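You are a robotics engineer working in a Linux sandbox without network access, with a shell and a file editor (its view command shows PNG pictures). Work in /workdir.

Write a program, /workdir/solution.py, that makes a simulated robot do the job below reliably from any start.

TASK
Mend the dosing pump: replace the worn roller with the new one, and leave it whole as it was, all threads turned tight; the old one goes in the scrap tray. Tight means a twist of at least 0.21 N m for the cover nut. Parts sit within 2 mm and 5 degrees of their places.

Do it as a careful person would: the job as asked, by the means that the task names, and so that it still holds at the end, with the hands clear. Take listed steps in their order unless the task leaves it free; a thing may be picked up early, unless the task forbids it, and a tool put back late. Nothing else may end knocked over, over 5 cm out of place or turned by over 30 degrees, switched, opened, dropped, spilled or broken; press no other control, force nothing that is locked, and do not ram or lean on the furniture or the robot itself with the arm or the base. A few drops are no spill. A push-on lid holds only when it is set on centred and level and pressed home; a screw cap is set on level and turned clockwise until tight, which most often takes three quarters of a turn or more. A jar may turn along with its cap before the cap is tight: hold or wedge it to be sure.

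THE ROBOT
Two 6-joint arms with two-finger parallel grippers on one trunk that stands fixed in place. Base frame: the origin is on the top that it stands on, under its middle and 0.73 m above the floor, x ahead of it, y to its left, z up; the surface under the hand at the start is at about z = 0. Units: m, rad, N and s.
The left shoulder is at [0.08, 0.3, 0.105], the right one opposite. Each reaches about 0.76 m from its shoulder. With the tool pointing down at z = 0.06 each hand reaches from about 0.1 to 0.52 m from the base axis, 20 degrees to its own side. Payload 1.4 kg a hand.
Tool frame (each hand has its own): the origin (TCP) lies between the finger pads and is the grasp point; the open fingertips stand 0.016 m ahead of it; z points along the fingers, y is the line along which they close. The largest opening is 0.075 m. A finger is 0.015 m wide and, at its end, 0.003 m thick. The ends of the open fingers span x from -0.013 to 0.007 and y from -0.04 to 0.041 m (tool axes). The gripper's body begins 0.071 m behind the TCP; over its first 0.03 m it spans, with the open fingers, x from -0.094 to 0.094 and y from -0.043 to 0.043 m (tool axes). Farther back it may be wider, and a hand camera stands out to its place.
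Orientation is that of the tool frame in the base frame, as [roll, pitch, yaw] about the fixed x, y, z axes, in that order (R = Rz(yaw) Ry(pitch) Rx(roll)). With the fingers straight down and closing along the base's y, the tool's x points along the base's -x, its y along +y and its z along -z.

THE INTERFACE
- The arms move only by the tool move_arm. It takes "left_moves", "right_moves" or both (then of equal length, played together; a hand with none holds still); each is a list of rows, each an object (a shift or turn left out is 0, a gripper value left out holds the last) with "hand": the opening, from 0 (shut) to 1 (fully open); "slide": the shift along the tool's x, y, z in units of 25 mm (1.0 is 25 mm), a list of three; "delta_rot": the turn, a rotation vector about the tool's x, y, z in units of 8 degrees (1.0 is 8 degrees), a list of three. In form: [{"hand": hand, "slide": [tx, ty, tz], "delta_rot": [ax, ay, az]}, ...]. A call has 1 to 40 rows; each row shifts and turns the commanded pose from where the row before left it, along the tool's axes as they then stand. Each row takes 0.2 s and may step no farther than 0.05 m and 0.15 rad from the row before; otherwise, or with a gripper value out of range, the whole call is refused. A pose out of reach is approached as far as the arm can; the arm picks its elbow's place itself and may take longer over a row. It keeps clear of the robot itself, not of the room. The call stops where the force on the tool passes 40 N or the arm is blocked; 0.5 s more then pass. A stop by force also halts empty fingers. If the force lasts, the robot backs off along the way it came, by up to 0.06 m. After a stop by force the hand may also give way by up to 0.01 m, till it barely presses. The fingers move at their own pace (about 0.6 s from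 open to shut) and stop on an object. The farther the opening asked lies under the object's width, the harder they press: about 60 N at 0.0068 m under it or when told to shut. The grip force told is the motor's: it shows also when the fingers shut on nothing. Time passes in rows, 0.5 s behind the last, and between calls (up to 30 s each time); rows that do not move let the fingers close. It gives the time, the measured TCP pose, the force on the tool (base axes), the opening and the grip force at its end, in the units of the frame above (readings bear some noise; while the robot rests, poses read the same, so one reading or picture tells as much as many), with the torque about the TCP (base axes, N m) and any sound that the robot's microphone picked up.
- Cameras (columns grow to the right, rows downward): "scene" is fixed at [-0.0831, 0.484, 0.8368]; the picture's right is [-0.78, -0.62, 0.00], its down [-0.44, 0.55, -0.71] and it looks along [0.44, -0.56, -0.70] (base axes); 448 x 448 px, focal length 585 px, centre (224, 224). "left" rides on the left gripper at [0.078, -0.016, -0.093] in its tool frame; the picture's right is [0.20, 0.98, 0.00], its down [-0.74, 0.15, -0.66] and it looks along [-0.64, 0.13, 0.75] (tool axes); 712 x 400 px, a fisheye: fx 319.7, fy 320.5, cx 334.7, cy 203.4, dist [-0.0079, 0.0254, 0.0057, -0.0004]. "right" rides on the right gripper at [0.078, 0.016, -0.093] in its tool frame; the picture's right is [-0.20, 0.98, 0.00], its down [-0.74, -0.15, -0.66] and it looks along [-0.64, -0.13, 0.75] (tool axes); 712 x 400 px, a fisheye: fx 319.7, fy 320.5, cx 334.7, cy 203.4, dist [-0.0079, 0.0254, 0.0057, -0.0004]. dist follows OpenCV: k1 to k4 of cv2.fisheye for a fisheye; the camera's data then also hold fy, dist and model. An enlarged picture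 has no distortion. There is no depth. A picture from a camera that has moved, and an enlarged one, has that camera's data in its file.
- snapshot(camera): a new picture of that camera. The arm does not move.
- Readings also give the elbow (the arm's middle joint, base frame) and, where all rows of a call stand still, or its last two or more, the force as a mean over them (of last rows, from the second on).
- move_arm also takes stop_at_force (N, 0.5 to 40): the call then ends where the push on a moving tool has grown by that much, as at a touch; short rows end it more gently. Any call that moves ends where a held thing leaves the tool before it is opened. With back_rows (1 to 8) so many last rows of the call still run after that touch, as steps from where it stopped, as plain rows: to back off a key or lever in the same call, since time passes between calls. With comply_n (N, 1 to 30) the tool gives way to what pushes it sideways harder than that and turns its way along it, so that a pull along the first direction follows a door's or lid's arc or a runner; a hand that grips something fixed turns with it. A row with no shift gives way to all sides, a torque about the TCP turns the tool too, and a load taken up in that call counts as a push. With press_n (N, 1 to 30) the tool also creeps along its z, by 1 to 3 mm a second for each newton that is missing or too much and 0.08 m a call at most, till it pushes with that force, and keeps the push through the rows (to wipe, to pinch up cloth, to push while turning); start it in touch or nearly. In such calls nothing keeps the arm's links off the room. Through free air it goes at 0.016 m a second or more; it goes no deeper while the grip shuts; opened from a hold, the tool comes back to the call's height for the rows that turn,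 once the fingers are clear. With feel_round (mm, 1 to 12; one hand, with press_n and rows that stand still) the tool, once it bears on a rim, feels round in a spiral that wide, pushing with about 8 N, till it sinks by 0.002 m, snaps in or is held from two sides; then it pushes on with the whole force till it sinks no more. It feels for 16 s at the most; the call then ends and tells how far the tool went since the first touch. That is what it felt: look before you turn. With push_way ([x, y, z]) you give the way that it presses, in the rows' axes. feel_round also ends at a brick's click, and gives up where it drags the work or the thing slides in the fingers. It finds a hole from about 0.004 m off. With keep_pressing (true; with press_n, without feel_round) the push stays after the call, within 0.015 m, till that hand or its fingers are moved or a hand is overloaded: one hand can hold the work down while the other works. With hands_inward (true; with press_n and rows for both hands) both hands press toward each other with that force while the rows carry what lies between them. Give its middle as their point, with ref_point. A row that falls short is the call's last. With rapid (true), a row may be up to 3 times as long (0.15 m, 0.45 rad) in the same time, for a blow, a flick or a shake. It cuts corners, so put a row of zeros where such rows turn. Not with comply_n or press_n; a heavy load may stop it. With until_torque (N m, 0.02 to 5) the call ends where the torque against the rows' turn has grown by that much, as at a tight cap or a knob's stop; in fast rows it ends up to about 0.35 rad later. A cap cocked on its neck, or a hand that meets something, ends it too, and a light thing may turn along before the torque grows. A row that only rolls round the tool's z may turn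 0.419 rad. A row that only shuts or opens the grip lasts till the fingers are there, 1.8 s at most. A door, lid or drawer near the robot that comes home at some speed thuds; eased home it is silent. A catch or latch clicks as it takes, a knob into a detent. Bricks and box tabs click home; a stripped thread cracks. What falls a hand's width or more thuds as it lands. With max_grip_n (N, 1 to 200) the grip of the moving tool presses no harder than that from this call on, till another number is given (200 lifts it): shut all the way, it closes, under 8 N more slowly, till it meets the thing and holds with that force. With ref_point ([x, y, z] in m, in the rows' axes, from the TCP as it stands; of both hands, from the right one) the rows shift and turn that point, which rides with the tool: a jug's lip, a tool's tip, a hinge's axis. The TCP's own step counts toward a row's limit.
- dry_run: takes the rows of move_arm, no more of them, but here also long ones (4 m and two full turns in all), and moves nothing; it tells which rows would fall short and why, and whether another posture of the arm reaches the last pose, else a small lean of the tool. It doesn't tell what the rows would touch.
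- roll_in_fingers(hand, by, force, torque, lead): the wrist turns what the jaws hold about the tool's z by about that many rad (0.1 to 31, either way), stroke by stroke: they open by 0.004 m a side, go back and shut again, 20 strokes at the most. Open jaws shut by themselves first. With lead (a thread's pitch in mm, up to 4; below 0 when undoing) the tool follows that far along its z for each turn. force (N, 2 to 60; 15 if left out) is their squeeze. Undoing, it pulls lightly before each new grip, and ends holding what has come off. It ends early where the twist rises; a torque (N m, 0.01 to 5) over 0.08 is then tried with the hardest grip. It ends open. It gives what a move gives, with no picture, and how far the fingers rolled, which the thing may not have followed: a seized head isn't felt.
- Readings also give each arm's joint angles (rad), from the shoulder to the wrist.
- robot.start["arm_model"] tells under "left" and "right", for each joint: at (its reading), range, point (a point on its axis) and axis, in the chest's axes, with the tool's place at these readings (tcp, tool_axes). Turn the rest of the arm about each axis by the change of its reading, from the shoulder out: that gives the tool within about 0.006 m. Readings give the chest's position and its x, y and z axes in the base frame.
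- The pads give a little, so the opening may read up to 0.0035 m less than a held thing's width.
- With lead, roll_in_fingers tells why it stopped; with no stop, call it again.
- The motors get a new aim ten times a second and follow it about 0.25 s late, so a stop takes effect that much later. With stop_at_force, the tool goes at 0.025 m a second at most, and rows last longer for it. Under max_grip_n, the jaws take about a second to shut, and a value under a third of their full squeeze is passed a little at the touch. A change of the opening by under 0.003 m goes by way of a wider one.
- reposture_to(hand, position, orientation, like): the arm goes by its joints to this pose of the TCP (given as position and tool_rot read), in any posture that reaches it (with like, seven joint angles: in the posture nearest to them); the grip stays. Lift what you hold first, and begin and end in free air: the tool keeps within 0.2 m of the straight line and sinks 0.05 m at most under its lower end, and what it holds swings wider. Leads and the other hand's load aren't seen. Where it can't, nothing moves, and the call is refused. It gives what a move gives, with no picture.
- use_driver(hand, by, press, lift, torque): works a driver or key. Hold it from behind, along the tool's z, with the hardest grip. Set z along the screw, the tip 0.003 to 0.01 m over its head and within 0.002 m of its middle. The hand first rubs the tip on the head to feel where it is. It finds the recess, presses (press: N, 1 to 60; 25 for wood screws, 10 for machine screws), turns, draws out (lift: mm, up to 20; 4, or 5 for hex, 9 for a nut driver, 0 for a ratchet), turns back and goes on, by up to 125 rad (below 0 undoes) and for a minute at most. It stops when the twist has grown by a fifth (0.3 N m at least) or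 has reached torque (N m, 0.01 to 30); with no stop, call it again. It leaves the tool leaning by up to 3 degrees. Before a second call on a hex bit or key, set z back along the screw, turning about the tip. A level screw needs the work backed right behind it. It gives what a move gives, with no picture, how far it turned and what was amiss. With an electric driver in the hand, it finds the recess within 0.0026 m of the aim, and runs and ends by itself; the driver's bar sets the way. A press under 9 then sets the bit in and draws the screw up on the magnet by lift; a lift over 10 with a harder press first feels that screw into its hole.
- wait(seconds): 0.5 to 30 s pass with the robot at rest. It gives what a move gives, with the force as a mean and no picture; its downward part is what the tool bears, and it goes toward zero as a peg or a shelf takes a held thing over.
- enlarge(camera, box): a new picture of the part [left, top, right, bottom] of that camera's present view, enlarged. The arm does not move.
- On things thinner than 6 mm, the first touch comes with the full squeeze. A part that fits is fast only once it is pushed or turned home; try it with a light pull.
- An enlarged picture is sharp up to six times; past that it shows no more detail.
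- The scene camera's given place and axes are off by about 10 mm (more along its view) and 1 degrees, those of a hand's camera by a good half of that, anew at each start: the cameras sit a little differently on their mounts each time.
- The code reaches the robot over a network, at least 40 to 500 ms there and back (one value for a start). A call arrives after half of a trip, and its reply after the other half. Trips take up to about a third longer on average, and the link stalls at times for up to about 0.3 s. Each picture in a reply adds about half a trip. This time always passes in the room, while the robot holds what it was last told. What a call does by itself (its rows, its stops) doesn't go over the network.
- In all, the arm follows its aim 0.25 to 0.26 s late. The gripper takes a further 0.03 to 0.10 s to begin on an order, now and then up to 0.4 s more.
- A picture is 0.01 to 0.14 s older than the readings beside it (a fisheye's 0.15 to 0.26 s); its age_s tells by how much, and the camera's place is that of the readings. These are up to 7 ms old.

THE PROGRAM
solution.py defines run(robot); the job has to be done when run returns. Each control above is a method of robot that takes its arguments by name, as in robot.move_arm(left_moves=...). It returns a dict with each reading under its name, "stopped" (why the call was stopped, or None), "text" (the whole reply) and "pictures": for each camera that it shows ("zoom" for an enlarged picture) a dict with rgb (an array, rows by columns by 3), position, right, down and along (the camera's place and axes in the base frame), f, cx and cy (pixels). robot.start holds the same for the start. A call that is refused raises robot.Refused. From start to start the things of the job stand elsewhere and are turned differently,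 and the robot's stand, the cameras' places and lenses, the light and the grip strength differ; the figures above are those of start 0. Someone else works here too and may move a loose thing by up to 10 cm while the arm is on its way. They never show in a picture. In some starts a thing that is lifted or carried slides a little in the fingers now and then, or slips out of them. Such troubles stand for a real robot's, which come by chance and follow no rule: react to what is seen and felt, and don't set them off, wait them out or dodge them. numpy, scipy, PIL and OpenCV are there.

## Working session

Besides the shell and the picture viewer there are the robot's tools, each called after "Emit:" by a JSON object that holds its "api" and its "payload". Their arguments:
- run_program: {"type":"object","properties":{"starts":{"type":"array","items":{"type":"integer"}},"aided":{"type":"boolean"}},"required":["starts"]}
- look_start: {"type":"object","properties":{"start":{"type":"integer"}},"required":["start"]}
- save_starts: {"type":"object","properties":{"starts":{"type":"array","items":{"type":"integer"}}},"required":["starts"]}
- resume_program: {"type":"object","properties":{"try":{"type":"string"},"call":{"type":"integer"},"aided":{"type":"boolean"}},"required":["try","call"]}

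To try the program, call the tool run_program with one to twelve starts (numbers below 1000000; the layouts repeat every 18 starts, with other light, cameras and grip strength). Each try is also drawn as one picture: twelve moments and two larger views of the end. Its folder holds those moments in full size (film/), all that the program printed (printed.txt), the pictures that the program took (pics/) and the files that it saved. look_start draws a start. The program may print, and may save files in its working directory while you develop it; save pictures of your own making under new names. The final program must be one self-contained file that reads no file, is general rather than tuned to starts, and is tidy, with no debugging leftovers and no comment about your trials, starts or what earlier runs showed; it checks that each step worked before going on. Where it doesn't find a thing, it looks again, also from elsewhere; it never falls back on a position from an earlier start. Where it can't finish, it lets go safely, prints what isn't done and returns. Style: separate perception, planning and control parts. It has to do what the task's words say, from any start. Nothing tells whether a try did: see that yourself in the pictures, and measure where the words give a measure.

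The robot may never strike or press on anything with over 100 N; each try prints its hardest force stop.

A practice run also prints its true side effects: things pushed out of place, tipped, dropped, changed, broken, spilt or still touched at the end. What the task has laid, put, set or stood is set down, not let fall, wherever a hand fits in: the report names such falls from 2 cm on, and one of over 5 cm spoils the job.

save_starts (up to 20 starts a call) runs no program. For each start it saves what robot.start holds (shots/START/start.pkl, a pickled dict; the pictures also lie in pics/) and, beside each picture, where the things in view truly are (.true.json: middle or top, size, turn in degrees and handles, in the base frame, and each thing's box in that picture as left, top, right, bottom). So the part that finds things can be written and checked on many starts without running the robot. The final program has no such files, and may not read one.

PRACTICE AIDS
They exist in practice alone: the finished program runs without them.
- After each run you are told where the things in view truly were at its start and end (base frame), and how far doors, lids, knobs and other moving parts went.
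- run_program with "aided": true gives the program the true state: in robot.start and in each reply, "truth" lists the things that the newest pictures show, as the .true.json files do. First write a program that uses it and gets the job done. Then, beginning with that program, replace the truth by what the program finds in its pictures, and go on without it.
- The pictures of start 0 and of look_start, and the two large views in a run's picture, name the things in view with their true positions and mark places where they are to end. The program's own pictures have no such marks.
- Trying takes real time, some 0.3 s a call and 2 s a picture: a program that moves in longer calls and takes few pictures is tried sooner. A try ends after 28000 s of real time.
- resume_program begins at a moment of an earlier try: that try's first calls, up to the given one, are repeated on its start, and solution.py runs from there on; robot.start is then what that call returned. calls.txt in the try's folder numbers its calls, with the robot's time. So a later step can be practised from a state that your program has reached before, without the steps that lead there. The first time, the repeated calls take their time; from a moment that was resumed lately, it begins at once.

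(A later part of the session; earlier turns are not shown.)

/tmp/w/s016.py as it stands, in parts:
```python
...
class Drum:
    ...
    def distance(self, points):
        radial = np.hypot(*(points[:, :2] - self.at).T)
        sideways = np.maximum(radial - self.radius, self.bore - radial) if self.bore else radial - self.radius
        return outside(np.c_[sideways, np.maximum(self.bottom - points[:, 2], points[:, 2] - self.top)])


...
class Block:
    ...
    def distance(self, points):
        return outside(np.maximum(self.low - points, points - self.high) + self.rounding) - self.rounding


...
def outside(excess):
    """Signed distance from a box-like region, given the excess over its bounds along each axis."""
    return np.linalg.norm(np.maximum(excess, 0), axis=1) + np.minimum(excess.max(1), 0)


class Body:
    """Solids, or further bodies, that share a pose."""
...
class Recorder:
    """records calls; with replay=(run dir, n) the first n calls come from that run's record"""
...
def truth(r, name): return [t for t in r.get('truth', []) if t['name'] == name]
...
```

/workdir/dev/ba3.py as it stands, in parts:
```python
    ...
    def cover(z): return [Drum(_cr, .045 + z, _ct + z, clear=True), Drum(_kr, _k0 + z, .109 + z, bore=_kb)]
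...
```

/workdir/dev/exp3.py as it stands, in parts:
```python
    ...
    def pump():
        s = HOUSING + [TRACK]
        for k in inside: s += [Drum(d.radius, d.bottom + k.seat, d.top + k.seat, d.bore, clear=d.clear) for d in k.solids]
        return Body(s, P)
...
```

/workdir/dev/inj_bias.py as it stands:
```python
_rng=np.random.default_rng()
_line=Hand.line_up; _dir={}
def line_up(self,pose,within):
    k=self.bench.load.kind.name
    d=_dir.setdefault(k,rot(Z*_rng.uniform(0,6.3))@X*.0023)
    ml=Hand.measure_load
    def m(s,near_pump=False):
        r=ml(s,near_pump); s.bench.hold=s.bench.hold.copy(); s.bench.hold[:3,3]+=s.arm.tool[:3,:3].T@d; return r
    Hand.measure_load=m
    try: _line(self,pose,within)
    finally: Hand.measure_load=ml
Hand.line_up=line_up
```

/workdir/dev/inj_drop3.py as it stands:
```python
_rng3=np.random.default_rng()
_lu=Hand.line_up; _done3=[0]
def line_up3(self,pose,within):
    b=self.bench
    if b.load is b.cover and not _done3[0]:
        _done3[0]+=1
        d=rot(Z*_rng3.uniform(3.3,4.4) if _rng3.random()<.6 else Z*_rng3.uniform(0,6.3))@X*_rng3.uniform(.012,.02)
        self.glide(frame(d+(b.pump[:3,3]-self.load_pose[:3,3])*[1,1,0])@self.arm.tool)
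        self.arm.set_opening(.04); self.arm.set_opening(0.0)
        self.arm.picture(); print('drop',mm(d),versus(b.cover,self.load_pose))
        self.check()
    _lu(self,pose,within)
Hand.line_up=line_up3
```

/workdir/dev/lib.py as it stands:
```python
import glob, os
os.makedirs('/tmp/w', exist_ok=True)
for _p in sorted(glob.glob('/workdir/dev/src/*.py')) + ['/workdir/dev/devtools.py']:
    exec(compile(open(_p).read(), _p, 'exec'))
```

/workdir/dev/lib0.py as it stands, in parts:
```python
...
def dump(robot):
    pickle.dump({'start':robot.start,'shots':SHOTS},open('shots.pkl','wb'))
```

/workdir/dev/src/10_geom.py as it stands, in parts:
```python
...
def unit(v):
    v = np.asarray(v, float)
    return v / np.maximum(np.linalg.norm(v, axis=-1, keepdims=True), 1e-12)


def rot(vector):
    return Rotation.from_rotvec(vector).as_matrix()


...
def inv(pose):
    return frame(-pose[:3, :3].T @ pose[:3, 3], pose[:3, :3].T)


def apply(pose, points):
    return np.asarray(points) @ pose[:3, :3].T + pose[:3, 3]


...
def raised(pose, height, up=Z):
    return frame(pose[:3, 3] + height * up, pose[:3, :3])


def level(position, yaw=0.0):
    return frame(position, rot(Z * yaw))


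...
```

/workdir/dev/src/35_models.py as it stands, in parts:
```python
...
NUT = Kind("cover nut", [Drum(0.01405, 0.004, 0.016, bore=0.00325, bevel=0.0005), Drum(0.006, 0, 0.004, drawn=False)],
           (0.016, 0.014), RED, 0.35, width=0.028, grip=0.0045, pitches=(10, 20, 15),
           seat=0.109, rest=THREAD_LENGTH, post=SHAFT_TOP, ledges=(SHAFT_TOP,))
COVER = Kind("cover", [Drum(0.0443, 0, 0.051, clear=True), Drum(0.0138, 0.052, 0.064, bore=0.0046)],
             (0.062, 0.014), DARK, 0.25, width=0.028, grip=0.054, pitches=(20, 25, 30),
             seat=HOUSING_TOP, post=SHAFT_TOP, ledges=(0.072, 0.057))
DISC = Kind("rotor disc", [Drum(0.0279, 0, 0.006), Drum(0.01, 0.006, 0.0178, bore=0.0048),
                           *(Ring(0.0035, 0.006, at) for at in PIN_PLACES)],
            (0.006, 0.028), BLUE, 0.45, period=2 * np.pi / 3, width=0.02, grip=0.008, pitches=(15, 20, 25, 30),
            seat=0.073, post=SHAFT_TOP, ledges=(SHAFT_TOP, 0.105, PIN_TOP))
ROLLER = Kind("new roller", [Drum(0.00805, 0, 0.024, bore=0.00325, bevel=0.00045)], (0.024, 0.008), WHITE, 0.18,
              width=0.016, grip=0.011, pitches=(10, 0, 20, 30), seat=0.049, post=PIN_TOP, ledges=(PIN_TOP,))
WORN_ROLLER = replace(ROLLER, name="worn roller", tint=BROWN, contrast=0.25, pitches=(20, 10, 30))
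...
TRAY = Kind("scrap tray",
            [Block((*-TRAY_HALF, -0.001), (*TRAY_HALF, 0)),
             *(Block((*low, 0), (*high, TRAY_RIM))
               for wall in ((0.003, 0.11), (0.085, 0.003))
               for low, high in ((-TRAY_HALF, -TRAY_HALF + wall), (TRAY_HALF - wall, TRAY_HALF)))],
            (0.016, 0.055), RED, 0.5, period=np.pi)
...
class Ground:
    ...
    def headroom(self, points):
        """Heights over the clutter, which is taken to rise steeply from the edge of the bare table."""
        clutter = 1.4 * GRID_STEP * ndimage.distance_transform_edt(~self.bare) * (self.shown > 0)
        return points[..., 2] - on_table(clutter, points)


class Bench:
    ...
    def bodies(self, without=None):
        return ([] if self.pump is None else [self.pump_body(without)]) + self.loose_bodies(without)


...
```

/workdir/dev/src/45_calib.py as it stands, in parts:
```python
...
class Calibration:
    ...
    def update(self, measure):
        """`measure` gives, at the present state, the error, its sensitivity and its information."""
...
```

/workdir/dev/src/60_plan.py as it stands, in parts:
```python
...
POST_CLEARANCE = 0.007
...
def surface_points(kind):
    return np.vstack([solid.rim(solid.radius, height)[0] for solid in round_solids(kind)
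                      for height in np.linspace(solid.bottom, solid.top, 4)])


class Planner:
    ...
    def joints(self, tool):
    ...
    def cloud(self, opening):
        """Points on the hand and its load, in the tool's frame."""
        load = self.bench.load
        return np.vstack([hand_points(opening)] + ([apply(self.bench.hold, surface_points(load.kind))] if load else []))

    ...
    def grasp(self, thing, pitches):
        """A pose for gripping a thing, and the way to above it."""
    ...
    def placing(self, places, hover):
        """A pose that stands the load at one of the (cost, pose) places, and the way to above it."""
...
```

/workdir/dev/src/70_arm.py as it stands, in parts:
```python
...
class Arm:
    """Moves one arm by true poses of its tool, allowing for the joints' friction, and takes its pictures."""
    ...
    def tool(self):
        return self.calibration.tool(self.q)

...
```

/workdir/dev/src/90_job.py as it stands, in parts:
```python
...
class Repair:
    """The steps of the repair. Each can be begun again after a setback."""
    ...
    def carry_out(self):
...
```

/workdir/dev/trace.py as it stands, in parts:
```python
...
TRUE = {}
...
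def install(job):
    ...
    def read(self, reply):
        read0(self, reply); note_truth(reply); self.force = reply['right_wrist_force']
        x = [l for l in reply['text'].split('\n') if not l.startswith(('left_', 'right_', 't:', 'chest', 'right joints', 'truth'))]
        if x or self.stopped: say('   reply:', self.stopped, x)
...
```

```bash
cd /workdir/dev; cat src/35_models.py src/70_arm.py
```

```text
# ======================================================================================
# Models of the things (m). A thing's origin is the middle of its underside.
# ======================================================================================

HOUSING_TOP, PIN_TOP, SHAFT_TOP = 0.045, 0.081, 0.121
THREAD_LEAD, THREAD_LENGTH = 0.001, 0.006
HOUSING = [Block((-0.07, -0.065, 0.003), (0.07, 0.065, HOUSING_TOP), 0.005),
           Block((-0.06, -0.078, 0), (0.06, 0.078, 0.003))]
HEAD = [Drum(0.0398, HOUSING_TOP, 0.057, bore=0.035), Drum(0.0345, HOUSING_TOP, 0.055, bore=0.029, drawn=False),
        Drum(0.004, 0.049, 0.1042), Drum(0.0028, 0.105, 0.1204), Ring(0.002, SHAFT_TOP)]
PIN_PLACES = [0.02 * np.array([np.cos(angle), np.sin(angle)]) for angle in np.radians([0, 120, 240])]
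PINS = [solid for at in PIN_PLACES for solid in (Drum(0.003, 0.049, 0.0801, at=at), Ring(0.002, PIN_TOP, at))]

RED, BLUE, BROWN, WHITE, DARK = (1, -0.5, -0.5), (-1, 0, 1), (0, 1, -1), (0, 0.5, 0.5), (-0.34, -0.33, -0.33)


@dataclass
class Kind:
    """What is known of one kind of thing."""

    name: str
    solids: list
    patch: tuple            # height and radius of the coloured patch that it is found by
    tint: tuple             # the patch's colour
    contrast: float         # how far the patch stands out in that colour, at the least
    period: float = 0.0     # the turn after which it looks the same; 0 for a round thing
    width: float = 0.0      # between the fingers
    grip: float = 0.0       # height of the fingertips over its underside
    pitches: tuple = ()     # of the hand that grips it (degrees), the best first
    seat: float = 0.0       # height of its underside in the pump
    rest: float = 0.0       # how far above that it comes to rest when it is put on
    post: float = 0.0       # top of the post that it sits on
    ledges: tuple = ()      # heights of its underside at which it can catch on the way down the post

    @property
    def gaps(self):
        """The fingers' opening while they hold it, and while they pass it."""
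        return self.width - 0.0015, self.width + 0.01

    @property
    def yaws(self):
        """Turns from which a fit reaches any other."""
        return np.arange(0, self.period or 0.1, np.pi / 9)

    @property
    def height(self):
        return max(solid.top for solid in self.solids)

    @property
    def radius(self):
        return max(solid.radius for solid in self.solids)


NUT = Kind("cover nut", [Drum(0.01405, 0.004, 0.016, bore=0.00325, bevel=0.0005), Drum(0.006, 0, 0.004, drawn=False)],
           (0.016, 0.014), RED, 0.35, width=0.028, grip=0.0045, pitches=(10, 20, 15),
           seat=0.109, rest=THREAD_LENGTH, post=SHAFT_TOP, ledges=(SHAFT_TOP,))
COVER = Kind("cover", [Drum(0.0443, 0, 0.051, clear=True), Drum(0.0138, 0.052, 0.064, bore=0.0046)],
             (0.062, 0.014), DARK, 0.25, width=0.028, grip=0.054, pitches=(20, 25, 30),
             seat=HOUSING_TOP, post=SHAFT_TOP, ledges=(0.072, 0.057))
DISC = Kind("rotor disc", [Drum(0.0279, 0, 0.006), Drum(0.01, 0.006, 0.0178, bore=0.0048),
                           *(Ring(0.0035, 0.006, at) for at in PIN_PLACES)],
            (0.006, 0.028), BLUE, 0.45, period=2 * np.pi / 3, width=0.02, grip=0.008, pitches=(15, 20, 25, 30),
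            seat=0.073, post=SHAFT_TOP, ledges=(SHAFT_TOP, 0.105, PIN_TOP))
ROLLER = Kind("new roller", [Drum(0.00805, 0, 0.024, bore=0.00325, bevel=0.00045)], (0.024, 0.008), WHITE, 0.18,
              width=0.016, grip=0.011, pitches=(10, 0, 20, 30), seat=0.049, post=PIN_TOP, ledges=(PIN_TOP,))
WORN_ROLLER = replace(ROLLER, name="worn roller", tint=BROWN, contrast=0.25, pitches=(20, 10, 30))

# The cover can hang askew from the end of the shaft, leaning the more the farther it is off the middle.
HANGING = [frame(Z * SHAFT_TOP, rot(Z * way) @ rot(Y * np.radians(lean))) @ frame((off, 0, -0.048), rot(-Z * way))
           for way in np.radians(np.arange(0, 360, 10))
           for off, lean in ((0.006, 12), (0.014, 21), (0.013, 29), (0.022, 25), (0.03, 26), (0.037, 24))]

TRAY_HALF, TRAY_FLOOR, TRAY_RIM = np.array([0.0425, 0.055]), 0.004, 0.028
TRAY = Kind("scrap tray",
            [Block((*-TRAY_HALF, -0.001), (*TRAY_HALF, 0)),
             *(Block((*low, 0), (*high, TRAY_RIM))
               for wall in ((0.003, 0.11), (0.085, 0.003))
               for low, high in ((-TRAY_HALF, -TRAY_HALF + wall), (TRAY_HALF - wall, TRAY_HALF)))],
            (0.016, 0.055), RED, 0.5, period=np.pi)

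PAD = np.array([0.001, 0, 0.009])
FINGER_NEAR, FINGER_TIP, FINGER_FAR = 0.00665, 0.0157, -0.0037
FINGER_SECTIONS = np.array([(FINGER_TIP, FINGER_FAR, 0.0028), (-0.0122, -0.028, 0.0076),
                            (-0.05, -0.055, 0.024), (-0.071, -0.07, 0.026)])
PALM = [Block((-0.094, -0.085, -0.13), (0.014, 0.085, -0.058), drawn=False),
        Block((0.014, -0.043, -0.13), (0.105, 0.043, -0.071), drawn=False)]


def finger_section(z, gap):
    """The corners of a cut through the finger on the tool's +y side."""
    far, thickness = (np.interp(-z, -FINGER_SECTIONS[:, 0], FINGER_SECTIONS[:, k]) for k in (1, 2))
    return np.array([(x, gap / 2 + y, z) for x in (FINGER_NEAR, far) for y in (0, thickness)])


def finger_solids(gap):
    """The hand in the tool's frame, with the edges that its camera sees of the open fingers."""
    solids = PALM[:1]
    back = np.array([(6.65, 3.0, 13.5), (6.65, 7.6, -12.2), (6.65, 13.8, -27)]) / 1000 + Y * gap / 2
    face = np.array([(6.65, 0, 14.9), (-3.7, 0, 14.9), (-4.7, 0, 14.5), (-11.3, 0, 7.5), (-20.25, 0, -3.3)]) / 1000
    face = face + Y * gap / 2
    for mirror in ([1, 1, 1], [1, -1, 1]):
        cuts = [finger_section(z, gap) * mirror for z in FINGER_SECTIONS[:, 0]]
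        lines = [line * mirror for line in (back[:2], back[1:], face[:2], face[2:4], face[3:])]
        solids += [Hull(np.vstack(cuts[:2]), lines), Hull(np.vstack(cuts[1:]))]
    return solids


def hand_points(gap):
    """Points on the hand's surface, in the tool's frame."""
    finger = []
    for z in FINGER_TIP - np.r_[0:45:3, 45:70:6] / 1000:
        corners = finger_section(z, gap)
        finger += [np.linspace(corners[k], corners[k + 2], 12) for k in (0, 1)]
    palm = [np.stack(np.meshgrid(*np.linspace(block.low[:2], block.high[:2], 8).T, [block.low[2], block.high[2]]), -1)
            for block in PALM]
    return np.vstack([*finger, np.vstack(finger) * [1, -1, 1], *(points.reshape(-1, 3) for points in palm)])


class Thing:
    """One loose thing. Its pose is None while it is not known."""

    def __init__(self, kind):
        self.kind, self.pose, self.seat, self.seated = kind, None, None, False
        self.last_place, self.missed_at = None, []

    @property
    def body(self):
        return Body(self.kind.solids, self.pose)

    @property
    def lift(self):
        """How far it is above its seat."""
        return self.pose[2, 3] - self.kind.seat

    @property
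    def askew(self):
        return tilt_of(self.pose) > 0.01

    def forget(self):
        self.last_place, self.pose, self.seated = self.pose[:3, 3], None, False


GRID_STEP = 0.002
TABLE = np.stack(np.broadcast_arrays(*np.ogrid[0.06:0.56:GRID_STEP, -0.44:0.26:GRID_STEP], 0.0), -1)


def on_table(values, points):
    """The values of the table's cells under the points."""
    cells = np.moveaxis((points - TABLE[0, 0])[..., :2], -1, 0) / GRID_STEP
    return ndimage.map_coordinates(values, cells, order=0, mode="nearest")


class Ground:
    """How often the pictures have shown each cell of the table, and how often it looked bare."""

    def __init__(self):
        self.shown, self.looked_bare = np.zeros((2, *TABLE.shape[:2]), int)

    @property
    def bare(self):
        return ndimage.uniform_filter(1.0 * (2 * self.looked_bare > self.shown), 5) > 0.5

    def clearance(self):
        """For each cell, the distance to the nearest one that is not known to be bare."""
        return ndimage.distance_transform_edt(np.pad(self.bare, 1))[1:-1, 1:-1] * GRID_STEP

    def headroom(self, points):
        """Heights over the clutter, which is taken to rise steeply from the edge of the bare table."""
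        clutter = 1.4 * GRID_STEP * ndimage.distance_transform_edt(~self.bare) * (self.shown > 0)
        return points[..., 2] - on_table(clutter, points)


class Bench:
    """What is believed to be where."""

    def __init__(self):
        self.nut, self.cover, self.disc, self.worn, self.roller, self.tray = self.things = [
            Thing(kind) for kind in (NUT, COVER, DISC, WORN_ROLLER, ROLLER, TRAY)]
        self.pump, self.rotor, self.sound_rollers = None, None, []
        self.ground, self.load, self.hold = Ground(), None, None

    def seat(self, thing, at=(0.0, 0.0), yaw=0.0):
        """Notes a thing as sitting in the pump."""
        thing.pose = thing.seat = self.pump @ level((*at, thing.kind.seat), yaw)
        thing.seated = True

    def pump_body(self, without=None):
        solids = HOUSING + HEAD + self.sound_rollers
        solids += [] if self.rotor is None else [Body(PINS, level((0, 0, 0), self.rotor))]
        solids += [Body(thing.kind.solids if self.rotor is not None else round_solids(thing.kind),
                        inv(self.pump) @ thing.pose) for thing in self.things if thing.seated and thing is not without]
        return Body(solids, self.pump)

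    def loose_bodies(self, without=None):
        return [thing.body for thing in self.things if thing.pose is not None and not thing.seated and thing is not without]

    def bodies(self, without=None):
        return ([] if self.pump is None else [self.pump_body(without)]) + self.loose_bodies(without)


def round_solids(kind):
    """The solids that look the same however the thing is turned."""
    return [solid for solid in kind.solids if not solid.at.any()]


# ======================================================================================
# Control
# ======================================================================================


class Arm:
    """Moves one arm by true poses of its tool, allowing for the joints' friction, and takes its pictures."""

    FRICTION_LAG = np.array([0.003, 0.009, 0.0085, 0.0065, 0.004, 0.0045])
    MOST_TRIM = np.repeat([0.025, 0.07], 3)
    FULL_OPENING = 0.075

    def __init__(self, robot, side):
        self.robot, self.side = robot, side
        self.chain = Chain(robot.start, side)
        self.lens = robot.start["pictures"][side]
        self.q, self.opening, self.calibration = self.chain.home, self.FULL_OPENING, None
        self.read(robot.start)
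        self.calibration = Calibration(self.chain, inv(self.reading) @ camera_pose(self.lens))
        self.forget_command()

    def read(self, reply):
        side, before = self.side, self.q
        self.stopped = reply.get("stopped") or ("out of reach" if "out of reach" in reply["text"] else None)
        self.reading = frame(reply[side + "_position"], Rotation.from_euler("xyz", reply[side + "_tool_rot"]).as_matrix())
        joints = np.array(reply[side + "_joint angles"])[Chain.USED]
        solved = self.chain.solve(self.reading, joints)
        self.q = joints if solved is None else (joints + solved) / 2
        self.gap, self.torque = reply[side + "_finger_gap"], np.array(reply[side + "_wrist_torque"])
        if self.calibration:
            self.calibration.moved(before, self.q)

    def forget_command(self):
        """After a stop, the command lies where the arm is."""
        self.command, self.way, self.trim = self.reading, np.zeros(6), np.zeros(6)

    @property
    def tool(self):
        return self.calibration.tool(self.q)

    def command_for(self, q):
        return nudged(self.chain.tool(np.clip(q, self.chain.low + 0.002, self.chain.high - 0.002)), self.trim)

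    def rows(self, commands, longest=(0.045, 0.14)):
        """The rows that take the command through these poses."""
        rows, command = [], self.command
        for goal in commands:
            step = difference(goal, command)
            pieces = int(max(np.linalg.norm(step[:3]) / longest[0], np.linalg.norm(step[3:]) / longest[1])) + 1
            for _ in range(pieces):
                axes = command[:3, :3].T
                rows.append({"hand": self.opening / self.FULL_OPENING,
                             "slide": (axes @ step[:3] / pieces / 0.025).tolist(),
                             "delta_rot": (axes @ step[3:] / pieces / np.radians(8)).tolist()})
                command = nudged(command, step / pieces)
        return rows

    def reaches(self, path):
        """Asks the robot whether the path keeps clear of its own body."""
        if any(q is None for q in path):
            return False
        rows = self.rows([self.command_for(q) for q in path[::-(len(path) // 30 + 1)][::-1]], (1.0, 1.0))
        return "short" not in self.robot.dry_run(**{self.side + "_moves": rows})["text"]

    def send(self, commands):
        """Commands these poses in turn; tells whether the arm got through them unstopped."""
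        rows, self.command = self.rows(commands), commands[-1]
        for first in range(0, len(rows), 40):
            try:
                self.read(self.robot.move_arm(**{self.side + "_moves": rows[first:first + 40]}))
            except self.robot.Refused as refusal:
                self.stopped = str(refusal)
            if self.stopped:
                self.forget_command()
                return False
        return True

    def move(self, path, free=True):
        """Goes along joint angles, leading each joint by its friction. In free air it learns what is left over."""
        commands, before = [], self.q
        for q in path:
            self.way = np.clip(self.way + (q - before) / 0.002, -1, 1)
            commands.append(self.command_for(q + self.way * self.FRICTION_LAG))
            before = q
        done = self.send(commands + commands[-1:])
        if done and free:
            miss = difference(self.chain.tool(path[-1]), self.chain.tool(self.q))
            self.trim = np.clip(self.trim + 0.4 * miss, -self.MOST_TRIM, self.MOST_TRIM)
        return done

    def follow(self, poses, stride=0.02, free=True):
        """Goes along straight lines through the poses; `stride` is the way for one row."""
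        path, q, last = [], self.q, self.tool
        for pose in poses:
            step = difference(pose, last)
            count = int(max(np.linalg.norm(step[:3]) / stride, np.linalg.norm(step[3:]) / 0.135)) + 1
            for k in range(1, count + 1):
                q = self.calibration.joints_for(nudged(last, step * k / count), q, 0.005)
                if q is None:
                    self.stopped = "out of reach"
                    return False
                path.append(q)
            last = pose
        return self.move(path, free)

    def settle(self, pose, point, within):
        """Works the tool onto a pose nearby, till the given point of it is there; gives what is left."""
        for tries_left in range(5, -1, -1):
            miss = np.linalg.norm((apply(pose, point) - apply(self.tool, point)) * [1, 1, 0.5])
            if miss < within or not tries_left or not self.follow([pose]):
                return miss

    def ease_off(self):
        """Takes the command back to where the arm is, so that it no longer pushes."""
        self.follow([self.tool], free=False)

    def set_opening(self, opening):
        self.opening = opening
        return self.send([self.command] * 2)

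    def steady_torque(self):
        self.read(self.robot.wait(seconds=1.0))
        return self.torque

    def camera_at(self, tool):
        """The middle of the camera's view from a pose of the tool."""
        mount, half = self.calibration.mount, np.full(2, len(self.lens["rgb"]) / 2)
        return Camera(tool @ mount, self.lens["f"], half, 2 * half, [Body(finger_solids(self.gap), inv(mount))])

    def picture(self, point=None, radius=0.1):
        """An enlarged picture round a point, or of the middle of the camera's view."""
        camera = self.camera_at(self.tool)
        rows, columns = np.shape(self.lens["rgb"])[:2]
        middle, half = np.array([self.lens["cx"], rows / 2]), rows / 2
        if point is not None:
            local = apply(inv(camera.pose), point)
            off_axis = np.arctan2(np.hypot(*local[:2]), local[2])
            middle = [self.lens["cx"], self.lens["cy"]] + self.lens["f"] * off_axis * unit(local[:2])
            half = np.clip(self.lens["f"] * np.arctan2(radius, np.linalg.norm(local)), 55, rows / 2)
        middle = np.clip(middle, half, np.array([columns, rows]) - half)
        box = [int(round(v)) for v in (*(middle - half), *(middle + half))]
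        zoom = self.robot.enlarge(camera=self.side, box=box)["pictures"]["zoom"]
        return View(zoom, camera.pose, self.q, camera.riders)
```

```bash
cd /workdir/dev; cat t27.py; cat build.py; cat trace.py; cat full.py; cat devtools.py
```

```text
exec(open('/workdir/dev/lib.py').read()); os.chdir('/tmp/w')
run_=sys.argv[1]
exec(open('/workdir/dev/trace.py').read())
overlay=lambda *a,**k:None
if run_.startswith('029'): exec(open('/workdir/dev/inj_bias.py').read()); exec(open('/workdir/dev/inj_drop3.py').read())
robot=Recorder(None,(run_,10000)); job=Repair(robot); install(job)
LF=truth(robot.start,'pump leaflet')[0]
def leaf(p):
    b=job.bench; p=apply(inv(b.pump),p)+TRUE['pump']
    l=(p-LF['centre'])@rot(Z*np.radians(LF['yaw']+90)); n=unit([-.265,0,.193]); 
    return outside(np.c_[np.abs(l@n+.0)-.002,np.abs(l[:,1])-.21,np.abs(l@np.array([n[2],0,-n[0]]))-.164])
mv=Arm.move; out=[]
def move(self,path,free=True):
    b=job.bench
    if b.pump is not None and len(path)>3:
        c=job.planner.cloud(self.gap); P=np.array([apply(self.calibration.tool(q),c) for q in path])
        d=leaf(P.reshape(-1,3)).reshape(P.shape[:2]).min(1); h=b.ground.headroom(P).min(1)
        if d.min()<.03 or (h.min()<0 and h.min()<min(h[0],h[-1])-.002): out.append('%d %s d%.0f(%.0f,%.0f) h%.0f(%.0f,%.0f)'%(len(robot.calls),b.load.kind.name if b.load else '-',d.min()*1e3,d[0]*1e3,d[-1]*1e3,h.min()*1e3,h[0]*1e3,h[-1]*1e3))
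    return mv(self,path,free)
Arm.move=move
import builtins
try: job.carry_out()
except (SystemExit,AssertionError) as e: print('ended',e)
print('RES',run_,LF['centre'][:2],' | '.join(out[:14]))
g=job.bench.ground; cl=-g.headroom(TABLE)
cv2.imwrite(f'/tmp/w/cl_{run_}.png',np.dstack([np.clip(cl*2000,0,255),60*(g.shown>0),120*g.bare]).astype(np.uint8)[::-1,::-1])
import sys,glob
parts=sorted(glob.glob('/workdir/dev/src/*.py'))
extra=sys.argv[1:]
src=''.join(open(p).read() for p in parts)
for e in extra: src+='\n'+open(e).read()
open('/workdir/solution.py','w').write(src)
compile(src,'s','exec')
import functools, time
DEPTH = [0]
JOB = [None]
def true_of(kind):
    """newest true pose of a kind (base frame), from whatever replies have shown it"""
    return TRUE.get(kind.name)
TRUE = {}
def note_truth(r):
    for t in r.get('truth', []):
        n = {'pump cover': 'cover', 'roller': 'new roller'}.get(t['name'], t['name'])
        if n == 'new roller' and t.get('tilt', 0) == 0 and abs(t['centre'][2] - .061) < .0005 and 'pump' in TRUE and t['centre'][0] > TRUE['pump'][0]: continue
        if 'centre' in t: TRUE[n] = t
        if n == 'cover nut' and 'pump' not in TRUE: TRUE['pump'] = np.array(t['centre']) * [1, 1, 0]
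def in_pump(pose, kind):
    b = JOB[0].bench
    return apply(inv(b.pump) @ pose, Z * kind.height / 2)
def versus(thing, pose=None):
    pose = thing.pose if pose is None else pose
    t = true_of(thing.kind)
    if pose is None: return 'unknown' + (' true %s tilt %s' % (mm(t['centre'] - TRUE['pump']), t.get('tilt')) if t and 'pump' in TRUE else '')
    s = 'at %s yaw %s tilt %s' % (mm(in_pump(pose, thing.kind)), dg(yaw_of(inv(JOB[0].bench.pump) @ pose)), dg(tilt_of(pose)))
    if t and 'pump' in TRUE: s += ' | err %s true yaw %s tilt %s' % (mm(in_pump(pose, thing.kind) - (t['centre'] - TRUE['pump'])), t.get('yaw'), t.get('tilt'))
    return s
def say(*a):
    r = JOB[0].arm.robot
    log('%4d' % len(r.calls), ' ' * DEPTH[0] + ' '.join(str(x) for x in a))
def traced(cls, name, after=None, enter=False):
    f = getattr(cls, name)
    @functools.wraps(f)
    def g(self, *a, **k):
        tag = name + ''.join(' ' + x.kind.name for x in a if isinstance(x, Thing))
        if enter: say('>', tag); DEPTH[0] += 1
        try: r = f(self, *a, **k)
        except Setback as e:
            if enter: say('!', e)
            raise
        finally:
            if enter: DEPTH[0] -= 1
        if after: say(tag, after(self, r, *a, **k))
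        return r
    setattr(cls, name, g)
LASTFIT = [None, None]
def install(job):
    JOB[0] = job; b = job.bench; arm = job.arm; g = globals()
    read0 = Arm.read
    def read(self, reply):
        read0(self, reply); note_truth(reply); self.force = reply['right_wrist_force']
        x = [l for l in reply['text'].split('\n') if not l.startswith(('left_', 'right_', 't:', 'chest', 'right joints', 'truth'))]
        if x or self.stopped: say('   reply:', self.stopped, x)
    Arm.read = read; note_truth(arm.robot.start)
    pic0 = Arm.picture
    def picture(self, *a, **k):
        v = pic0(self, *a, **k); note_truth(self.robot.last); LASTFIT[0] = v; LASTFIT[1] = []; v.call = len(self.robot.calls); return v
    Arm.picture = picture
    align0 = g['align']
    def align(view, body, spread, others=(), solid=True):
        f = align0(view, body, spread, others, solid); LASTFIT[1].append((f, body, others)); return f
    g['align'] = align
    def fitinfo(tag, draw=True):
        F = [x for x in LASTFIT[1] if x[0]]; v = LASTFIT[0]; LASTFIT[1] = []
        if not F: COUNT[0] = v.call - 1; draw and overlay(v, [], tag); return 'no fit'
        f, body, others = max(F, key=lambda x: x[0].score); d = difference(f.pose, body.pose)
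        if draw: COUNT[0] = v.call - 1; overlay(v, [body.moved(f.pose)], tag, others)
        return 'score %.2f n %d moved %s %s' % (f.score, f.count, mm(d[:3]), dg(d[3:]))
    def state(): return 'F %s T %s gap %s' % (arm.force, arm.torque, mm(arm.gap))
    for n in ('reach_for', 'lift', 'set_down', 'thread_on', 'fit', 'unscrew', 'search', 'go_over', 'release', 'screw', 'rise'):
        if hasattr(Hand, n): traced(Hand, n, enter=True)
    traced(Eyes, 'see_fingers', lambda s, r: '%s %s' % (r, fitinfo('fingers', False)))
    traced(Eyes, 'find_pump', lambda s, r, v: '%s %s' % (r, fitinfo('findpump')))
    traced(Eyes, 'see_pump', lambda s, r, *a: '%s %s' % (r, fitinfo('pump', not r)))
    traced(Eyes, 'see_rotor', lambda s, r, *a: '%s %s %s' % (r and dg(b.rotor), fitinfo('rotor'), versus(b.disc)))
    traced(Eyes, 'see_rollers', lambda s, r, *a: '%s %s %s' % (r, fitinfo('rollers'), r and versus(b.worn)))
    traced(Eyes, 'find', lambda s, r, v, t: '%s %s' % (fitinfo('find', r), versus(t)))
    traced(Eyes, 'see_again', lambda s, r, t: '%s tone %s %s %s' % (r, r and not t.seated and standout(LASTFIT[0], t.kind, t.pose[None, :3, 3])[0].round(2), '' if t.seated else fitinfo('again'), versus(t)))
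    traced(Eyes, 'see_seated', lambda s, r, t: '%s %s' % (r and mm(t.lift), fitinfo('seated')))
    traced(Eyes, 'find_on_post', lambda s, r, v, t: '%s %s %s' % (r, fitinfo('post', r), versus(t)))
    traced(Arm, 'steady_torque', lambda s, r: r)
    traced(Eyes, 'see_load', lambda s, r, *a: '%s %s %s' % (r, fitinfo('load'), versus(b.load)))
    traced(Hand, 'press', lambda s, r, pose, depth: 'z %s depth %s -> %s off %s %s %s' % (mm(pose[2, 3]), mm(depth), mm(r), mm((s.load_pose - pose)[:2, 3]), state(), versus(b.load, s.load_pose)))
    traced(Hand, 'settle', lambda s, r, pose, point=PAD, within=0: 'miss %s %s head %s' % (mm(apply(arm.tool, point) - apply(pose, point)), dg(difference(arm.tool, pose)[3:]), dg(yaw_of(pose))))
    traced(Hand, 'shut', lambda s, r, t, *a: '%s pitch %s' % (state(), dg(np.pi - tilt_of(arm.tool))))
    traced(Hand, 'swing', lambda s, r, pitch, hs, bias=0, *a, **k: 'bias %s miss %s head %s %s %s' % (mm(bias), mm(apply(arm.tool, PAD) - apply(grasp_pose(NUT, b.nut.pose[:3, 3], hs[-1], pitch), PAD)), dg(yaw_of(arm.tool)), dg(wrap(yaw_of(arm.tool) - hs[-1])), state()))
REPLAY = None
def run(robot):
    robot = Recorder(robot, REPLAY); job = Repair(robot); install(job)
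    attempt = Repair.attempt; n = [0]
    def logged(self, step):
        say('STEP', n[0], round(time.process_time())); n[0] += 1
        return attempt(self, step)
    Repair.attempt = logged
    import builtins
    globals()['print'] = lambda *a, **k: builtins.print(*a, **k) if k else (say('PRINT', *a), builtins.print(len(robot.calls), *a))
    job.carry_out()


# ---------------------------------------------------------------- development only
import pickle, sys, os
np.set_printoptions(precision=4, suppress=True, linewidth=200)
def load_calls(path):
    out = []
    with open(path, 'rb') as f:
        while True:
            try: name, kw, r = pickle.load(f)
            except EOFError: return out
            out.append((name, kw, r))
def decoded(r):
    r = dict(r)
    r['pictures'] = {c: {**p, 'rgb': cv2.imdecode(p['rgb'], cv2.IMREAD_UNCHANGED)} for c, p in r.get('pictures', {}).items()}
    return r
class Recorder:
    """records calls; with replay=(run dir, n) the first n calls come from that run's record"""
    def __init__(s, robot, replay=None):
        s.robot, s.Refused, s.calls = robot, robot.Refused if robot else RuntimeError, []
        s.old = load_calls('/workdir/runs/%s/calls.pkl' % replay[0])[:replay[1] + 1] if replay else []
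        s.start = decoded(s.old[0][2]) if s.old else robot.start
        s.file = open('calls.pkl', 'wb'); s.keep('start', {}, s.start); s.last = s.start
    def keep(s, name, kw, r):
        r = dict(r)
        r['pictures'] = {c: {**p, 'rgb': cv2.imencode('.png', np.asarray(p['rgb']))[1]} for c, p in r.get('pictures', {}).items()}
        pickle.dump((name, kw, r), s.file); s.file.flush()
    def __getattr__(s, name):
        def call(**kw):
            n = len(s.calls) + 1
            if n < len(s.old):
                assert s.old[n][0] == name, ('replay differs', n, s.old[n][0], name)
                r = decoded(s.old[n][2])
            elif s.robot is None: raise SystemExit('end of record')
            else: r = getattr(s.robot, name)(**kw)
            s.keep(name, kw, r); s.calls.append(name); s.last = r; return r
        return call
LOG = None
def log(*a):
    global LOG
    if LOG is None: LOG = open('log.txt', 'w')
    print(*a, file=LOG, flush=True)
def mm(v): return (np.asarray(v) * 1e3).round(1)
def dg(v): return np.degrees(v).round(1)
COUNT = [0]
def overlay(view, bodies, tag, others=(), solid=True):
    im = np.ascontiguousarray(view.rgb).copy()
    for b, col in zip(bodies, [(0, 255, 0), (255, 0, 255), (0, 255, 255), (255, 255, 0)] * 3):
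        for p in outline(view, b, others, solid)[1]: cv2.circle(im, (int(p[0] * 16), int(p[1] * 16)), 16, col, -1, cv2.LINE_AA, 4)
    COUNT[0] += 1; os.makedirs('ov', exist_ok=True)
    cv2.imwrite(f'ov/{COUNT[0]:03d}_{tag}.jpg', im[..., ::-1], [cv2.IMWRITE_JPEG_QUALITY, 88])
def truth(r, name): return [t for t in r.get('truth', []) if t['name'] == name]
def tr(r, name): return [(mm(t['centre']), t.get('yaw'), t.get('tilt')) for t in truth(r, name)]
```

```bash
cd /workdir/dev; ls /workdir/runs | tail -20; mkdir -p /tmp/w; time python3 t27.py $(ls /workdir/runs | grep '^029' | grep 63 | head -1) 2>&1 | tail -3
```

```text
026_start57
026_start58
026_start60
026_start61
027_start50
027_start56
027_start57
027_start58
027_start60
027_start61
028_start50
028_start56
028_start57
028_start58
028_start60
028_start61
029_start56
029_start58
029_start62
029_start63
ended ('replay differs', 204, 'enlarge', 'move_arm')
RES 029_start63 [0.515, 0.011] 
real	0m21.876s
user	0m31.046s
sys	0m0.220s
```

```bash
cd /workdir/dev; cat inj_bias.py inj_drop3.py; cat /workdir/runs/029_start63/printed.txt | tail -20; grep -n "STEP\|PRINT" /workdir/runs/029_start63/log.txt; ls -la src /workdir/runs/029_start63 | head -40
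```

```text
_rng=np.random.default_rng()
_line=Hand.line_up; _dir={}
def line_up(self,pose,within):
    k=self.bench.load.kind.name
    d=_dir.setdefault(k,rot(Z*_rng.uniform(0,6.3))@X*.0023)
    ml=Hand.measure_load
    def m(s,near_pump=False):
        r=ml(s,near_pump); s.bench.hold=s.bench.hold.copy(); s.bench.hold[:3,3]+=s.arm.tool[:3,:3].T@d; return r
    Hand.measure_load=m
    try: _line(self,pose,within)
    finally: Hand.measure_load=ml
Hand.line_up=line_up
_rng3=np.random.default_rng()
_lu=Hand.line_up; _done3=[0]
def line_up3(self,pose,within):
    b=self.bench
    if b.load is b.cover and not _done3[0]:
        _done3[0]+=1
        d=rot(Z*_rng3.uniform(3.3,4.4) if _rng3.random()<.6 else Z*_rng3.uniform(0,6.3))@X*_rng3.uniform(.012,.02)
        self.glide(frame(d+(b.pump[:3,3]-self.load_pose[:3,3])*[1,1,0])@self.arm.tool)
        self.arm.set_opening(.04); self.arm.set_opening(0.0)
        self.arm.picture(); print('drop',mm(d),versus(b.cover,self.load_pose))
        self.check()
    _lu(self,pose,within)
Hand.line_up=line_up3
319 Setback: the rotor disc does not go on.
384 Setback: the cover is not where it was.
406 drop [16.2  3.5  0. ] at [ 16.8   6.3 154.1] yaw 0.3 tilt 1.2 | err [-8.2  0.3 62.1] true yaw -130.0 tilt 25
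408 Setback: the cover slipped out of the fingers.
738 The cover nut is down and held a twist of 0.48 N m.
740 The pump is mended.
1:   0 STEP 0 0
7:   5 STEP 1 6
15:  13 STEP 2 8
120: 119 STEP 3 11
143: 139 STEP 4 14
167: 162 STEP 5 17
194: 187 STEP 6 24
243: 235 STEP 7 30
310: 319 PRINT Setback: the rotor disc does not go on.
359: 379 STEP 8 41
367: 384 PRINT Setback: the cover is not where it was.
385: 406   PRINT drop [16.2  3.5  0. ] at [ 16.8   6.3 154.1] yaw 0.3 tilt 1.2 | err [-8.2  0.3 62.1] true yaw -130.0 tilt 25
388: 408 PRINT Setback: the cover slipped out of the fingers.
445: 470 STEP 9 52
696: 738 PRINT The cover nut is down and held a twist of 0.48 N m.
697: 738 STEP 10 61
698: 740 PRINT The pump is mended.
/workdir/runs/029_start63:
total 76784
drwxr-xr-x   5 agent agent     4096 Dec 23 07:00 .
drwxr-xr-x 113 agent agent     4096 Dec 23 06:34 ..
-rw-r--r--   1 agent agent 77269416 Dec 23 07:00 calls.pkl
-rw-r--r--   1 agent agent    15368 Jan  1  1970 calls.txt
drwxr-xr-x   2 agent agent     4096 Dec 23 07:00 film
-rw-r--r--   1 agent agent  1126648 Jan  1  1970 film.png
-rw-r--r--   1 agent agent    66182 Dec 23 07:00 log.txt
drwxr-xr-x   2 agent agent     4096 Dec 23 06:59 ov
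drwxr-xr-x   2 agent agent    12288 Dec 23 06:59 pics
-rw-r--r--   1 agent agent      332 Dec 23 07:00 printed.txt
-rw-r--r--   1 agent agent    96835 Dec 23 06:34 solution.py

src:
total 116
drwxr-xr-x 2 agent agent  4096 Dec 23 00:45 .
drwxr-xr-x 4 agent agent  4096 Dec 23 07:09 ..
-rw-r--r-- 1 agent agent  2196 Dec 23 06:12 10_geom.py
-rw-r--r-- 1 agent agent  2199 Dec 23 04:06 20_chain.py
-rw-r--r-- 1 agent agent  6969 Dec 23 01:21 30_shapes.py
-rw-r--r-- 1 agent agent  9804 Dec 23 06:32 35_models.py
-rw-r--r-- 1 agent agent  9147 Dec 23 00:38 40_vision.py
-rw-r--r-- 1 agent agent  5059 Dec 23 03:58 45_calib.py
-rw-r--r-- 1 agent agent 13929 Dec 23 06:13 50_detect.py
-rw-r--r-- 1 agent agent 12975 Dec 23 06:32 60_plan.py
-rw-r--r-- 1 agent agent  7005 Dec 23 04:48 70_arm.py
-rw-r--r-- 1 agent agent 11810 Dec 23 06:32 80_skills.py
-rw-r--r-- 1 agent agent  6161 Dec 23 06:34 90_job.py
```

```bash
cd /workdir/dev; cat > t28.py <<'EOF'
# offline: true leaflet clearance for parts moved to random places
exec(open('/workdir/dev/lib.py').read()); os.chdir('/tmp/w')
run_=sys.argv[1]
exec(open('/workdir/dev/trace.py').read())
overlay=lambda *a,**k:None
import pickle
cache='/tmp/w/state_%s.pkl'%run_
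robot=Recorder(None,(run_,10000)); job=Repair(robot); install(job)
LF=truth(robot.start,'pump leaflet')[0]
if os.path.exists(cache):
    st=pickle.load(open(cache,'rb'))
    job.bench.__dict__.update(st['bench']); job.arm.calibration.__dict__.update(st['cal']); job.arm.q=st['q']
    for t in job.bench.things: t.kind={k.name:k for k in (NUT,COVER,DISC,WORN_ROLLER,ROLLER,TRAY)}[t.kind.name]
else:
    class Done(BaseException): pass
    def stop(self): raise Done
    Repair.tighten_nut=stop
    po=Repair.put_on
    def put_on(self,t):
        if t is self.bench.cover: raise Done
        po(self,t)
    Repair.put_on=put_on
    try: job.carry_out()
    except Done: pass
    pickle.dump(dict(bench=job.bench.__dict__,cal=job.arm.calibration.__dict__,q=job.arm.q),open(cache,'wb'))
b,arm,pl=job.bench,job.arm,job.planner
Arm.reaches=lambda s,p: all(q is not None for q in p)
def leaf(p):
    p=apply(inv(b.pump),p)+TRUE['pump']
    l=(p-LF['centre'])@rot(Z*np.radians(LF['yaw']+90)); n=unit([-.265,0,.193])
    return outside(np.c_[np.abs(l@n+.0)-.002,np.abs(l[:,1])-.21,np.abs(l@np.array([n[2],0,-n[0]]))-.164])
def clr(path,gap):
    c=pl.cloud(gap); P=np.array([apply(arm.calibration.tool(q),c) for q in path])
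    d=leaf(P.reshape(-1,3)).reshape(P.shape[:2]).min(1); h=b.ground.headroom(P).min(1)
    return d,h
rng=np.random.default_rng(1); q0=arm.q.copy(); home=b.cover.pose.copy(); n=0; res=[]
print('RES',run_,'cover',home[:2,3].round(3),'pump',b.pump[:2,3].round(3),'leaflet',LF['centre'],LF['yaw'])
while n<int(sys.argv[2]):
    a=rng.uniform(0,6.3); r=rng.uniform(.05,.1); p=home[:3,3]+r*np.array([np.cos(a),np.sin(a),0])
    b.load=None; b.cover.pose=level(p,0); arm.q=q0; arm.gap=.03
    pts=apply(b.cover.pose,surface_points(COVER))
    if leaf(pts).min()<.01 or Body(b.bodies(b.cover)).distance(pts).min()<.01: continue
    n+=1
    try:
        pose,path=pl.grasp(b.cover,COVER.pitches)
        d1,h1=clr(path+[pl.joints(pose)],.038)
        b.load,b.hold=b.cover,inv(pose)@b.cover.pose; arm.q=pl.joints(raised(pose,.025)); arm.gap=.027
        pose2,path=pl.placing([(0,b.cover.seat)],COVER.post+POST_CLEARANCE-COVER.seat)
        d2,h2=clr([arm.q]+path,.027)
        if min(d1.min(),d2.min())<.012:
            print('RES  ',p[:2].round(3),'approach d%.0f(end %.0f) h%.0f(%.0f,%.0f)'%(d1.min()*1e3,d1[-1]*1e3,h1.min()*1e3,h1[0]*1e3,h1[-1]*1e3),
              'carry d%.0f(%.0f,%.0f) h%.0f(%.0f,%.0f) h at dmin %.0f'%(d2.min()*1e3,d2[0]*1e3,d2[-1]*1e3,h2.min()*1e3,h2[0]*1e3,h2[-1]*1e3,h2[d2.argmin()]*1e3))
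        res.append(min(d1.min(),d2.min()))
    except Setback as e: print('RES  ',p[:2].round(3),e)
print('RES sum',run_,(np.sort(res)[:6]*1e3).round())
EOF
cat lib.py | head -20; nproc; (for s in 50 51 52 53 54 55 56 57 58 59 60 61; do echo 025_start$s; done) | OMP_NUM_THREADS=1 OPENBLAS_NUM_THREADS=1 xargs -P 4 -I{} sh -c 'python3 t28.py {} 25 2>&1 | grep -a "RES\|Error\|error" > /tmp/w/t28_{}.txt'; cat /tmp/w/t28_025*.txt
```

```text
import glob, os
os.makedirs('/tmp/w', exist_ok=True)
for _p in sorted(glob.glob('/workdir/dev/src/*.py')) + ['/workdir/dev/devtools.py']:
    exec(compile(open(_p).read(), _p, 'exec'))
2
RES 025_start50 cover [ 0.372 -0.281] pump [ 0.327 -0.045] leaflet [0.561, -0.203, 0.133] -90.0
RES   [ 0.274 -0.272] there is no clear way for the hand
RES sum 025_start50 [23. 24. 25. 25. 34. 46.]
RES 025_start51 cover [ 0.351 -0.23 ] pump [ 0.346 -0.039] leaflet [0.565, -0.007, 0.133] -94.0
RES   [ 0.254 -0.238] there is no clear way for the hand
RES   [ 0.252 -0.221] there is no clear way for the hand
RES   [ 0.289 -0.247] there is no clear way for the hand
RES   [ 0.296 -0.236] there is no clear way for the hand
RES   [ 0.288 -0.293] there is no clear way for the hand
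RES   [ 0.279 -0.293] there is no clear way for the hand
RES   [ 0.293 -0.302] there is no clear way for the hand
RES   [ 0.299 -0.265] there is no clear way for the hand
RES   [ 0.264 -0.236] there is no clear way for the hand
RES   [ 0.316 -0.312] there is no clear way for the hand
RES   [ 0.299 -0.298] there is no clear way for the hand
RES sum 025_start51 [29. 33. 55. 70. 81. 84.]
RES 025_start52 cover [ 0.33  -0.251] pump [ 0.334 -0.066] leaflet [0.579, -0.04, 0.133] -82.0
RES   [ 0.233 -0.259] there is no clear way for the hand
RES   [ 0.231 -0.243] there is no clear way for the hand
RES   [ 0.267 -0.314] there is no clear way for the hand
RES   [ 0.243 -0.258] there is no clear way for the hand
RES sum 025_start52 [ 56.  60.  82.  90.  93. 105.]
RES 025_start53 cover [ 0.34  -0.252] pump [ 0.342 -0.064] leaflet [0.568, -0.009, 0.133] -86.0
RES   [ 0.242 -0.26 ] there is no clear way for the hand
RES   [ 0.241 -0.243] there is no clear way for the hand
RES   [ 0.278 -0.269] there is no clear way for the hand
RES   [ 0.277 -0.315] there is no clear way for the hand
RES   [ 0.267 -0.315] there is no clear way for the hand
RES   [ 0.287 -0.287] there is no clear way for the hand
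RES   [ 0.252 -0.258] there is no clear way for the hand
RES   [ 0.288 -0.32 ] there is no clear way for the hand
RES sum 025_start53 [45. 48. 67. 88. 93. 98.]
RES 025_start54 cover [ 0.34  -0.249] pump [ 0.335 -0.066] leaflet [0.568, -0.167, 0.133] -85.0
RES   [ 0.243 -0.257] there is no clear way for the hand
RES   [ 0.242 -0.24 ] there is no clear way for the hand
RES   [ 0.268 -0.312] there is no clear way for the hand
RES   [ 0.283 -0.321] there is no clear way for the hand
RES   [ 0.253 -0.256] there is no clear way for the hand
RES sum 025_start54 [28. 32. 51. 55. 57. 70.]
RES 025_start55 cover [ 0.319 -0.261] pump [ 0.325 -0.072] leaflet [0.556, 0.017, 0.133] -89.0
RES   [ 0.222 -0.269] there is no clear way for the hand
RES   [ 0.22  -0.252] there is no clear way for the hand
RES   [ 0.257 -0.278] there is no clear way for the hand
RES   [ 0.256 -0.324] there is no clear way for the hand
RES   [ 0.247 -0.324] there is no clear way for the hand
RES   [ 0.261 -0.333] there is no clear way for the hand
RES   [ 0.232 -0.267] there is no clear way for the hand
RES sum 025_start55 [ 39.  53.  56.  78.  97. 104.]
RES 025_start56 cover [0.14  0.034] pump [ 0.281 -0.105] leaflet [0.509, -0.088, 0.133] -86.0
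RES sum 025_start56 [141. 141. 141. 141. 141. 141.]
RES 025_start57 cover [ 0.202 -0.049] pump [ 0.344 -0.087] leaflet [0.576, -0.09, 0.133] -96.0
RES   [ 0.105 -0.058] there is no clear way for the hand
RES   [ 0.205 -0.126] there is no clear way for the hand
RES   [ 0.203 -0.113] there is no clear way for the hand
RES   [ 0.14  -0.066] there is no clear way for the hand
RES   [ 0.139 -0.112] there is no clear way for the hand
RES   [ 0.13  -0.113] there is no clear way for the hand
RES   [ 0.144 -0.122] the place is out of reach
RES   [ 0.15  -0.085] there is no clear way for the hand
RES   [ 0.114 -0.056] there is no clear way for the hand
RES   [ 0.166 -0.131] there is no clear way for the hand
RES   [ 0.15  -0.118] there is no clear way for the hand
RES   [ 0.159 -0.077] there is no clear way for the hand
RES   [ 0.158 -0.135] there is no clear way for the hand
RES   [ 0.169 -0.102] there is no clear way for the hand
RES   [ 0.181 -0.105] there is no clear way for the hand
RES   [ 0.162 -0.109] there is no clear way for the hand
RES   [ 0.144 -0.066] there is no clear way for the hand
RES   [ 0.184 -0.103] there is no clear way for the hand
RES   [ 0.165 -0.113] there is no clear way for the hand
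RES   [ 0.124 -0.098] there is no clear way for the hand
RES sum 025_start57 [151. 151. 151. 151. 151.]
RES 025_start58 cover [ 0.141 -0.025] pump [ 0.281 -0.103] leaflet [0.508, -0.073, 0.133] -79.0
RES   [ 0.144 -0.102] there is no clear way for the hand
RES   [ 0.078 -0.088] there is no clear way for the hand
RES   [ 0.069 -0.088] there is no clear way for the hand
RES   [ 0.083 -0.097] there is no clear way for the hand
RES   [ 0.105 -0.107] there is no clear way for the hand
RES   [ 0.089 -0.093] there is no clear way for the hand
RES   [ 0.098 -0.11 ] there is no clear way for the hand
RES   [ 0.101 -0.084] there is no clear way for the hand
RES   [ 0.105 -0.088] there is no clear way for the hand
RES   [ 0.063 -0.073] there is no clear way for the hand
RES sum 025_start58 [142. 142. 142. 142. 142. 142.]
RES 025_start59 cover [ 0.299 -0.249] pump [ 0.33  -0.062] leaflet [0.511, -0.113, 0.133] -93.0
RES   [ 0.202 -0.257] there is no clear way for the hand
RES   [ 0.2   -0.241] there is no clear way for the hand
RES   [ 0.238 -0.266] there is no clear way for the hand
RES   [ 0.244 -0.255] there is no clear way for the hand
RES   [ 0.236 -0.312] there is no clear way for the hand
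RES   [ 0.227 -0.313] there is no clear way for the hand
RES   [ 0.241 -0.322] there is no clear way for the hand
RES   [ 0.247 -0.285] there is no clear way for the hand
RES   [ 0.212 -0.256] there is no clear way for the hand
RES   [ 0.247 -0.318] there is no clear way for the hand
RES sum 025_start59 [24. 24. 25. 31. 43. 45.]
RES 025_start60 cover [ 0.32  -0.311] pump [ 0.325 -0.16 ] leaflet [0.584, -0.232, 0.133] -78.0
RES   [ 0.222 -0.319] there is no clear way for the hand
RES   [ 0.271 -0.327] there is no clear way for the hand
RES   [ 0.221 -0.302] there is no clear way for the hand
RES   [ 0.258 -0.328] there is no clear way for the hand
RES   [ 0.264 -0.317] there is no clear way for the hand
RES   [ 0.248 -0.374] there is no clear way for the hand
RES   [ 0.268 -0.298] there is no clear way for the hand
RES   [ 0.232 -0.318] there is no clear way for the hand
RES sum 025_start60 [46. 74. 78. 79. 92. 98.]
RES 025_start61 cover [ 0.311 -0.281] pump [ 0.286 -0.101] leaflet [0.52, -0.202, 0.133] -100.0
RES   [ 0.214 -0.289] the place is out of reach
RES   [ 0.262 -0.297] there is no clear way for the hand
RES   [ 0.212 -0.273] the place is out of reach
RES   [ 0.249 -0.298] there is no clear way for the hand
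RES   [ 0.255 -0.287] there is no clear way for the hand
RES   [ 0.248 -0.344] there is no clear way for the hand
RES   [ 0.239 -0.344] there is no clear way for the hand
RES   [ 0.259 -0.268] there is no clear way for the hand
RES   [ 0.253 -0.354] there is no clear way for the hand
RES   [ 0.259 -0.316] there is no clear way for the hand
RES   [ 0.223 -0.288] the place is out of reach
RES   [ 0.259 -0.35 ] there is no clear way for the hand
RES   [ 0.268 -0.309] there is no clear way for the hand
RES   [ 0.267 -0.367] there is no clear way for the hand
RES   [ 0.278 -0.334] there is no clear way for the hand
RES   [ 0.264 -0.235] there is no clear way for the hand
RES   [ 0.271 -0.251] there is no clear way for the hand
RES   [ 0.271 -0.34 ] there is no clear way for the hand
RES   [ 0.253 -0.298] there is no clear way for the hand
RES sum 025_start61 [22. 34. 36. 39. 59. 68.]
```

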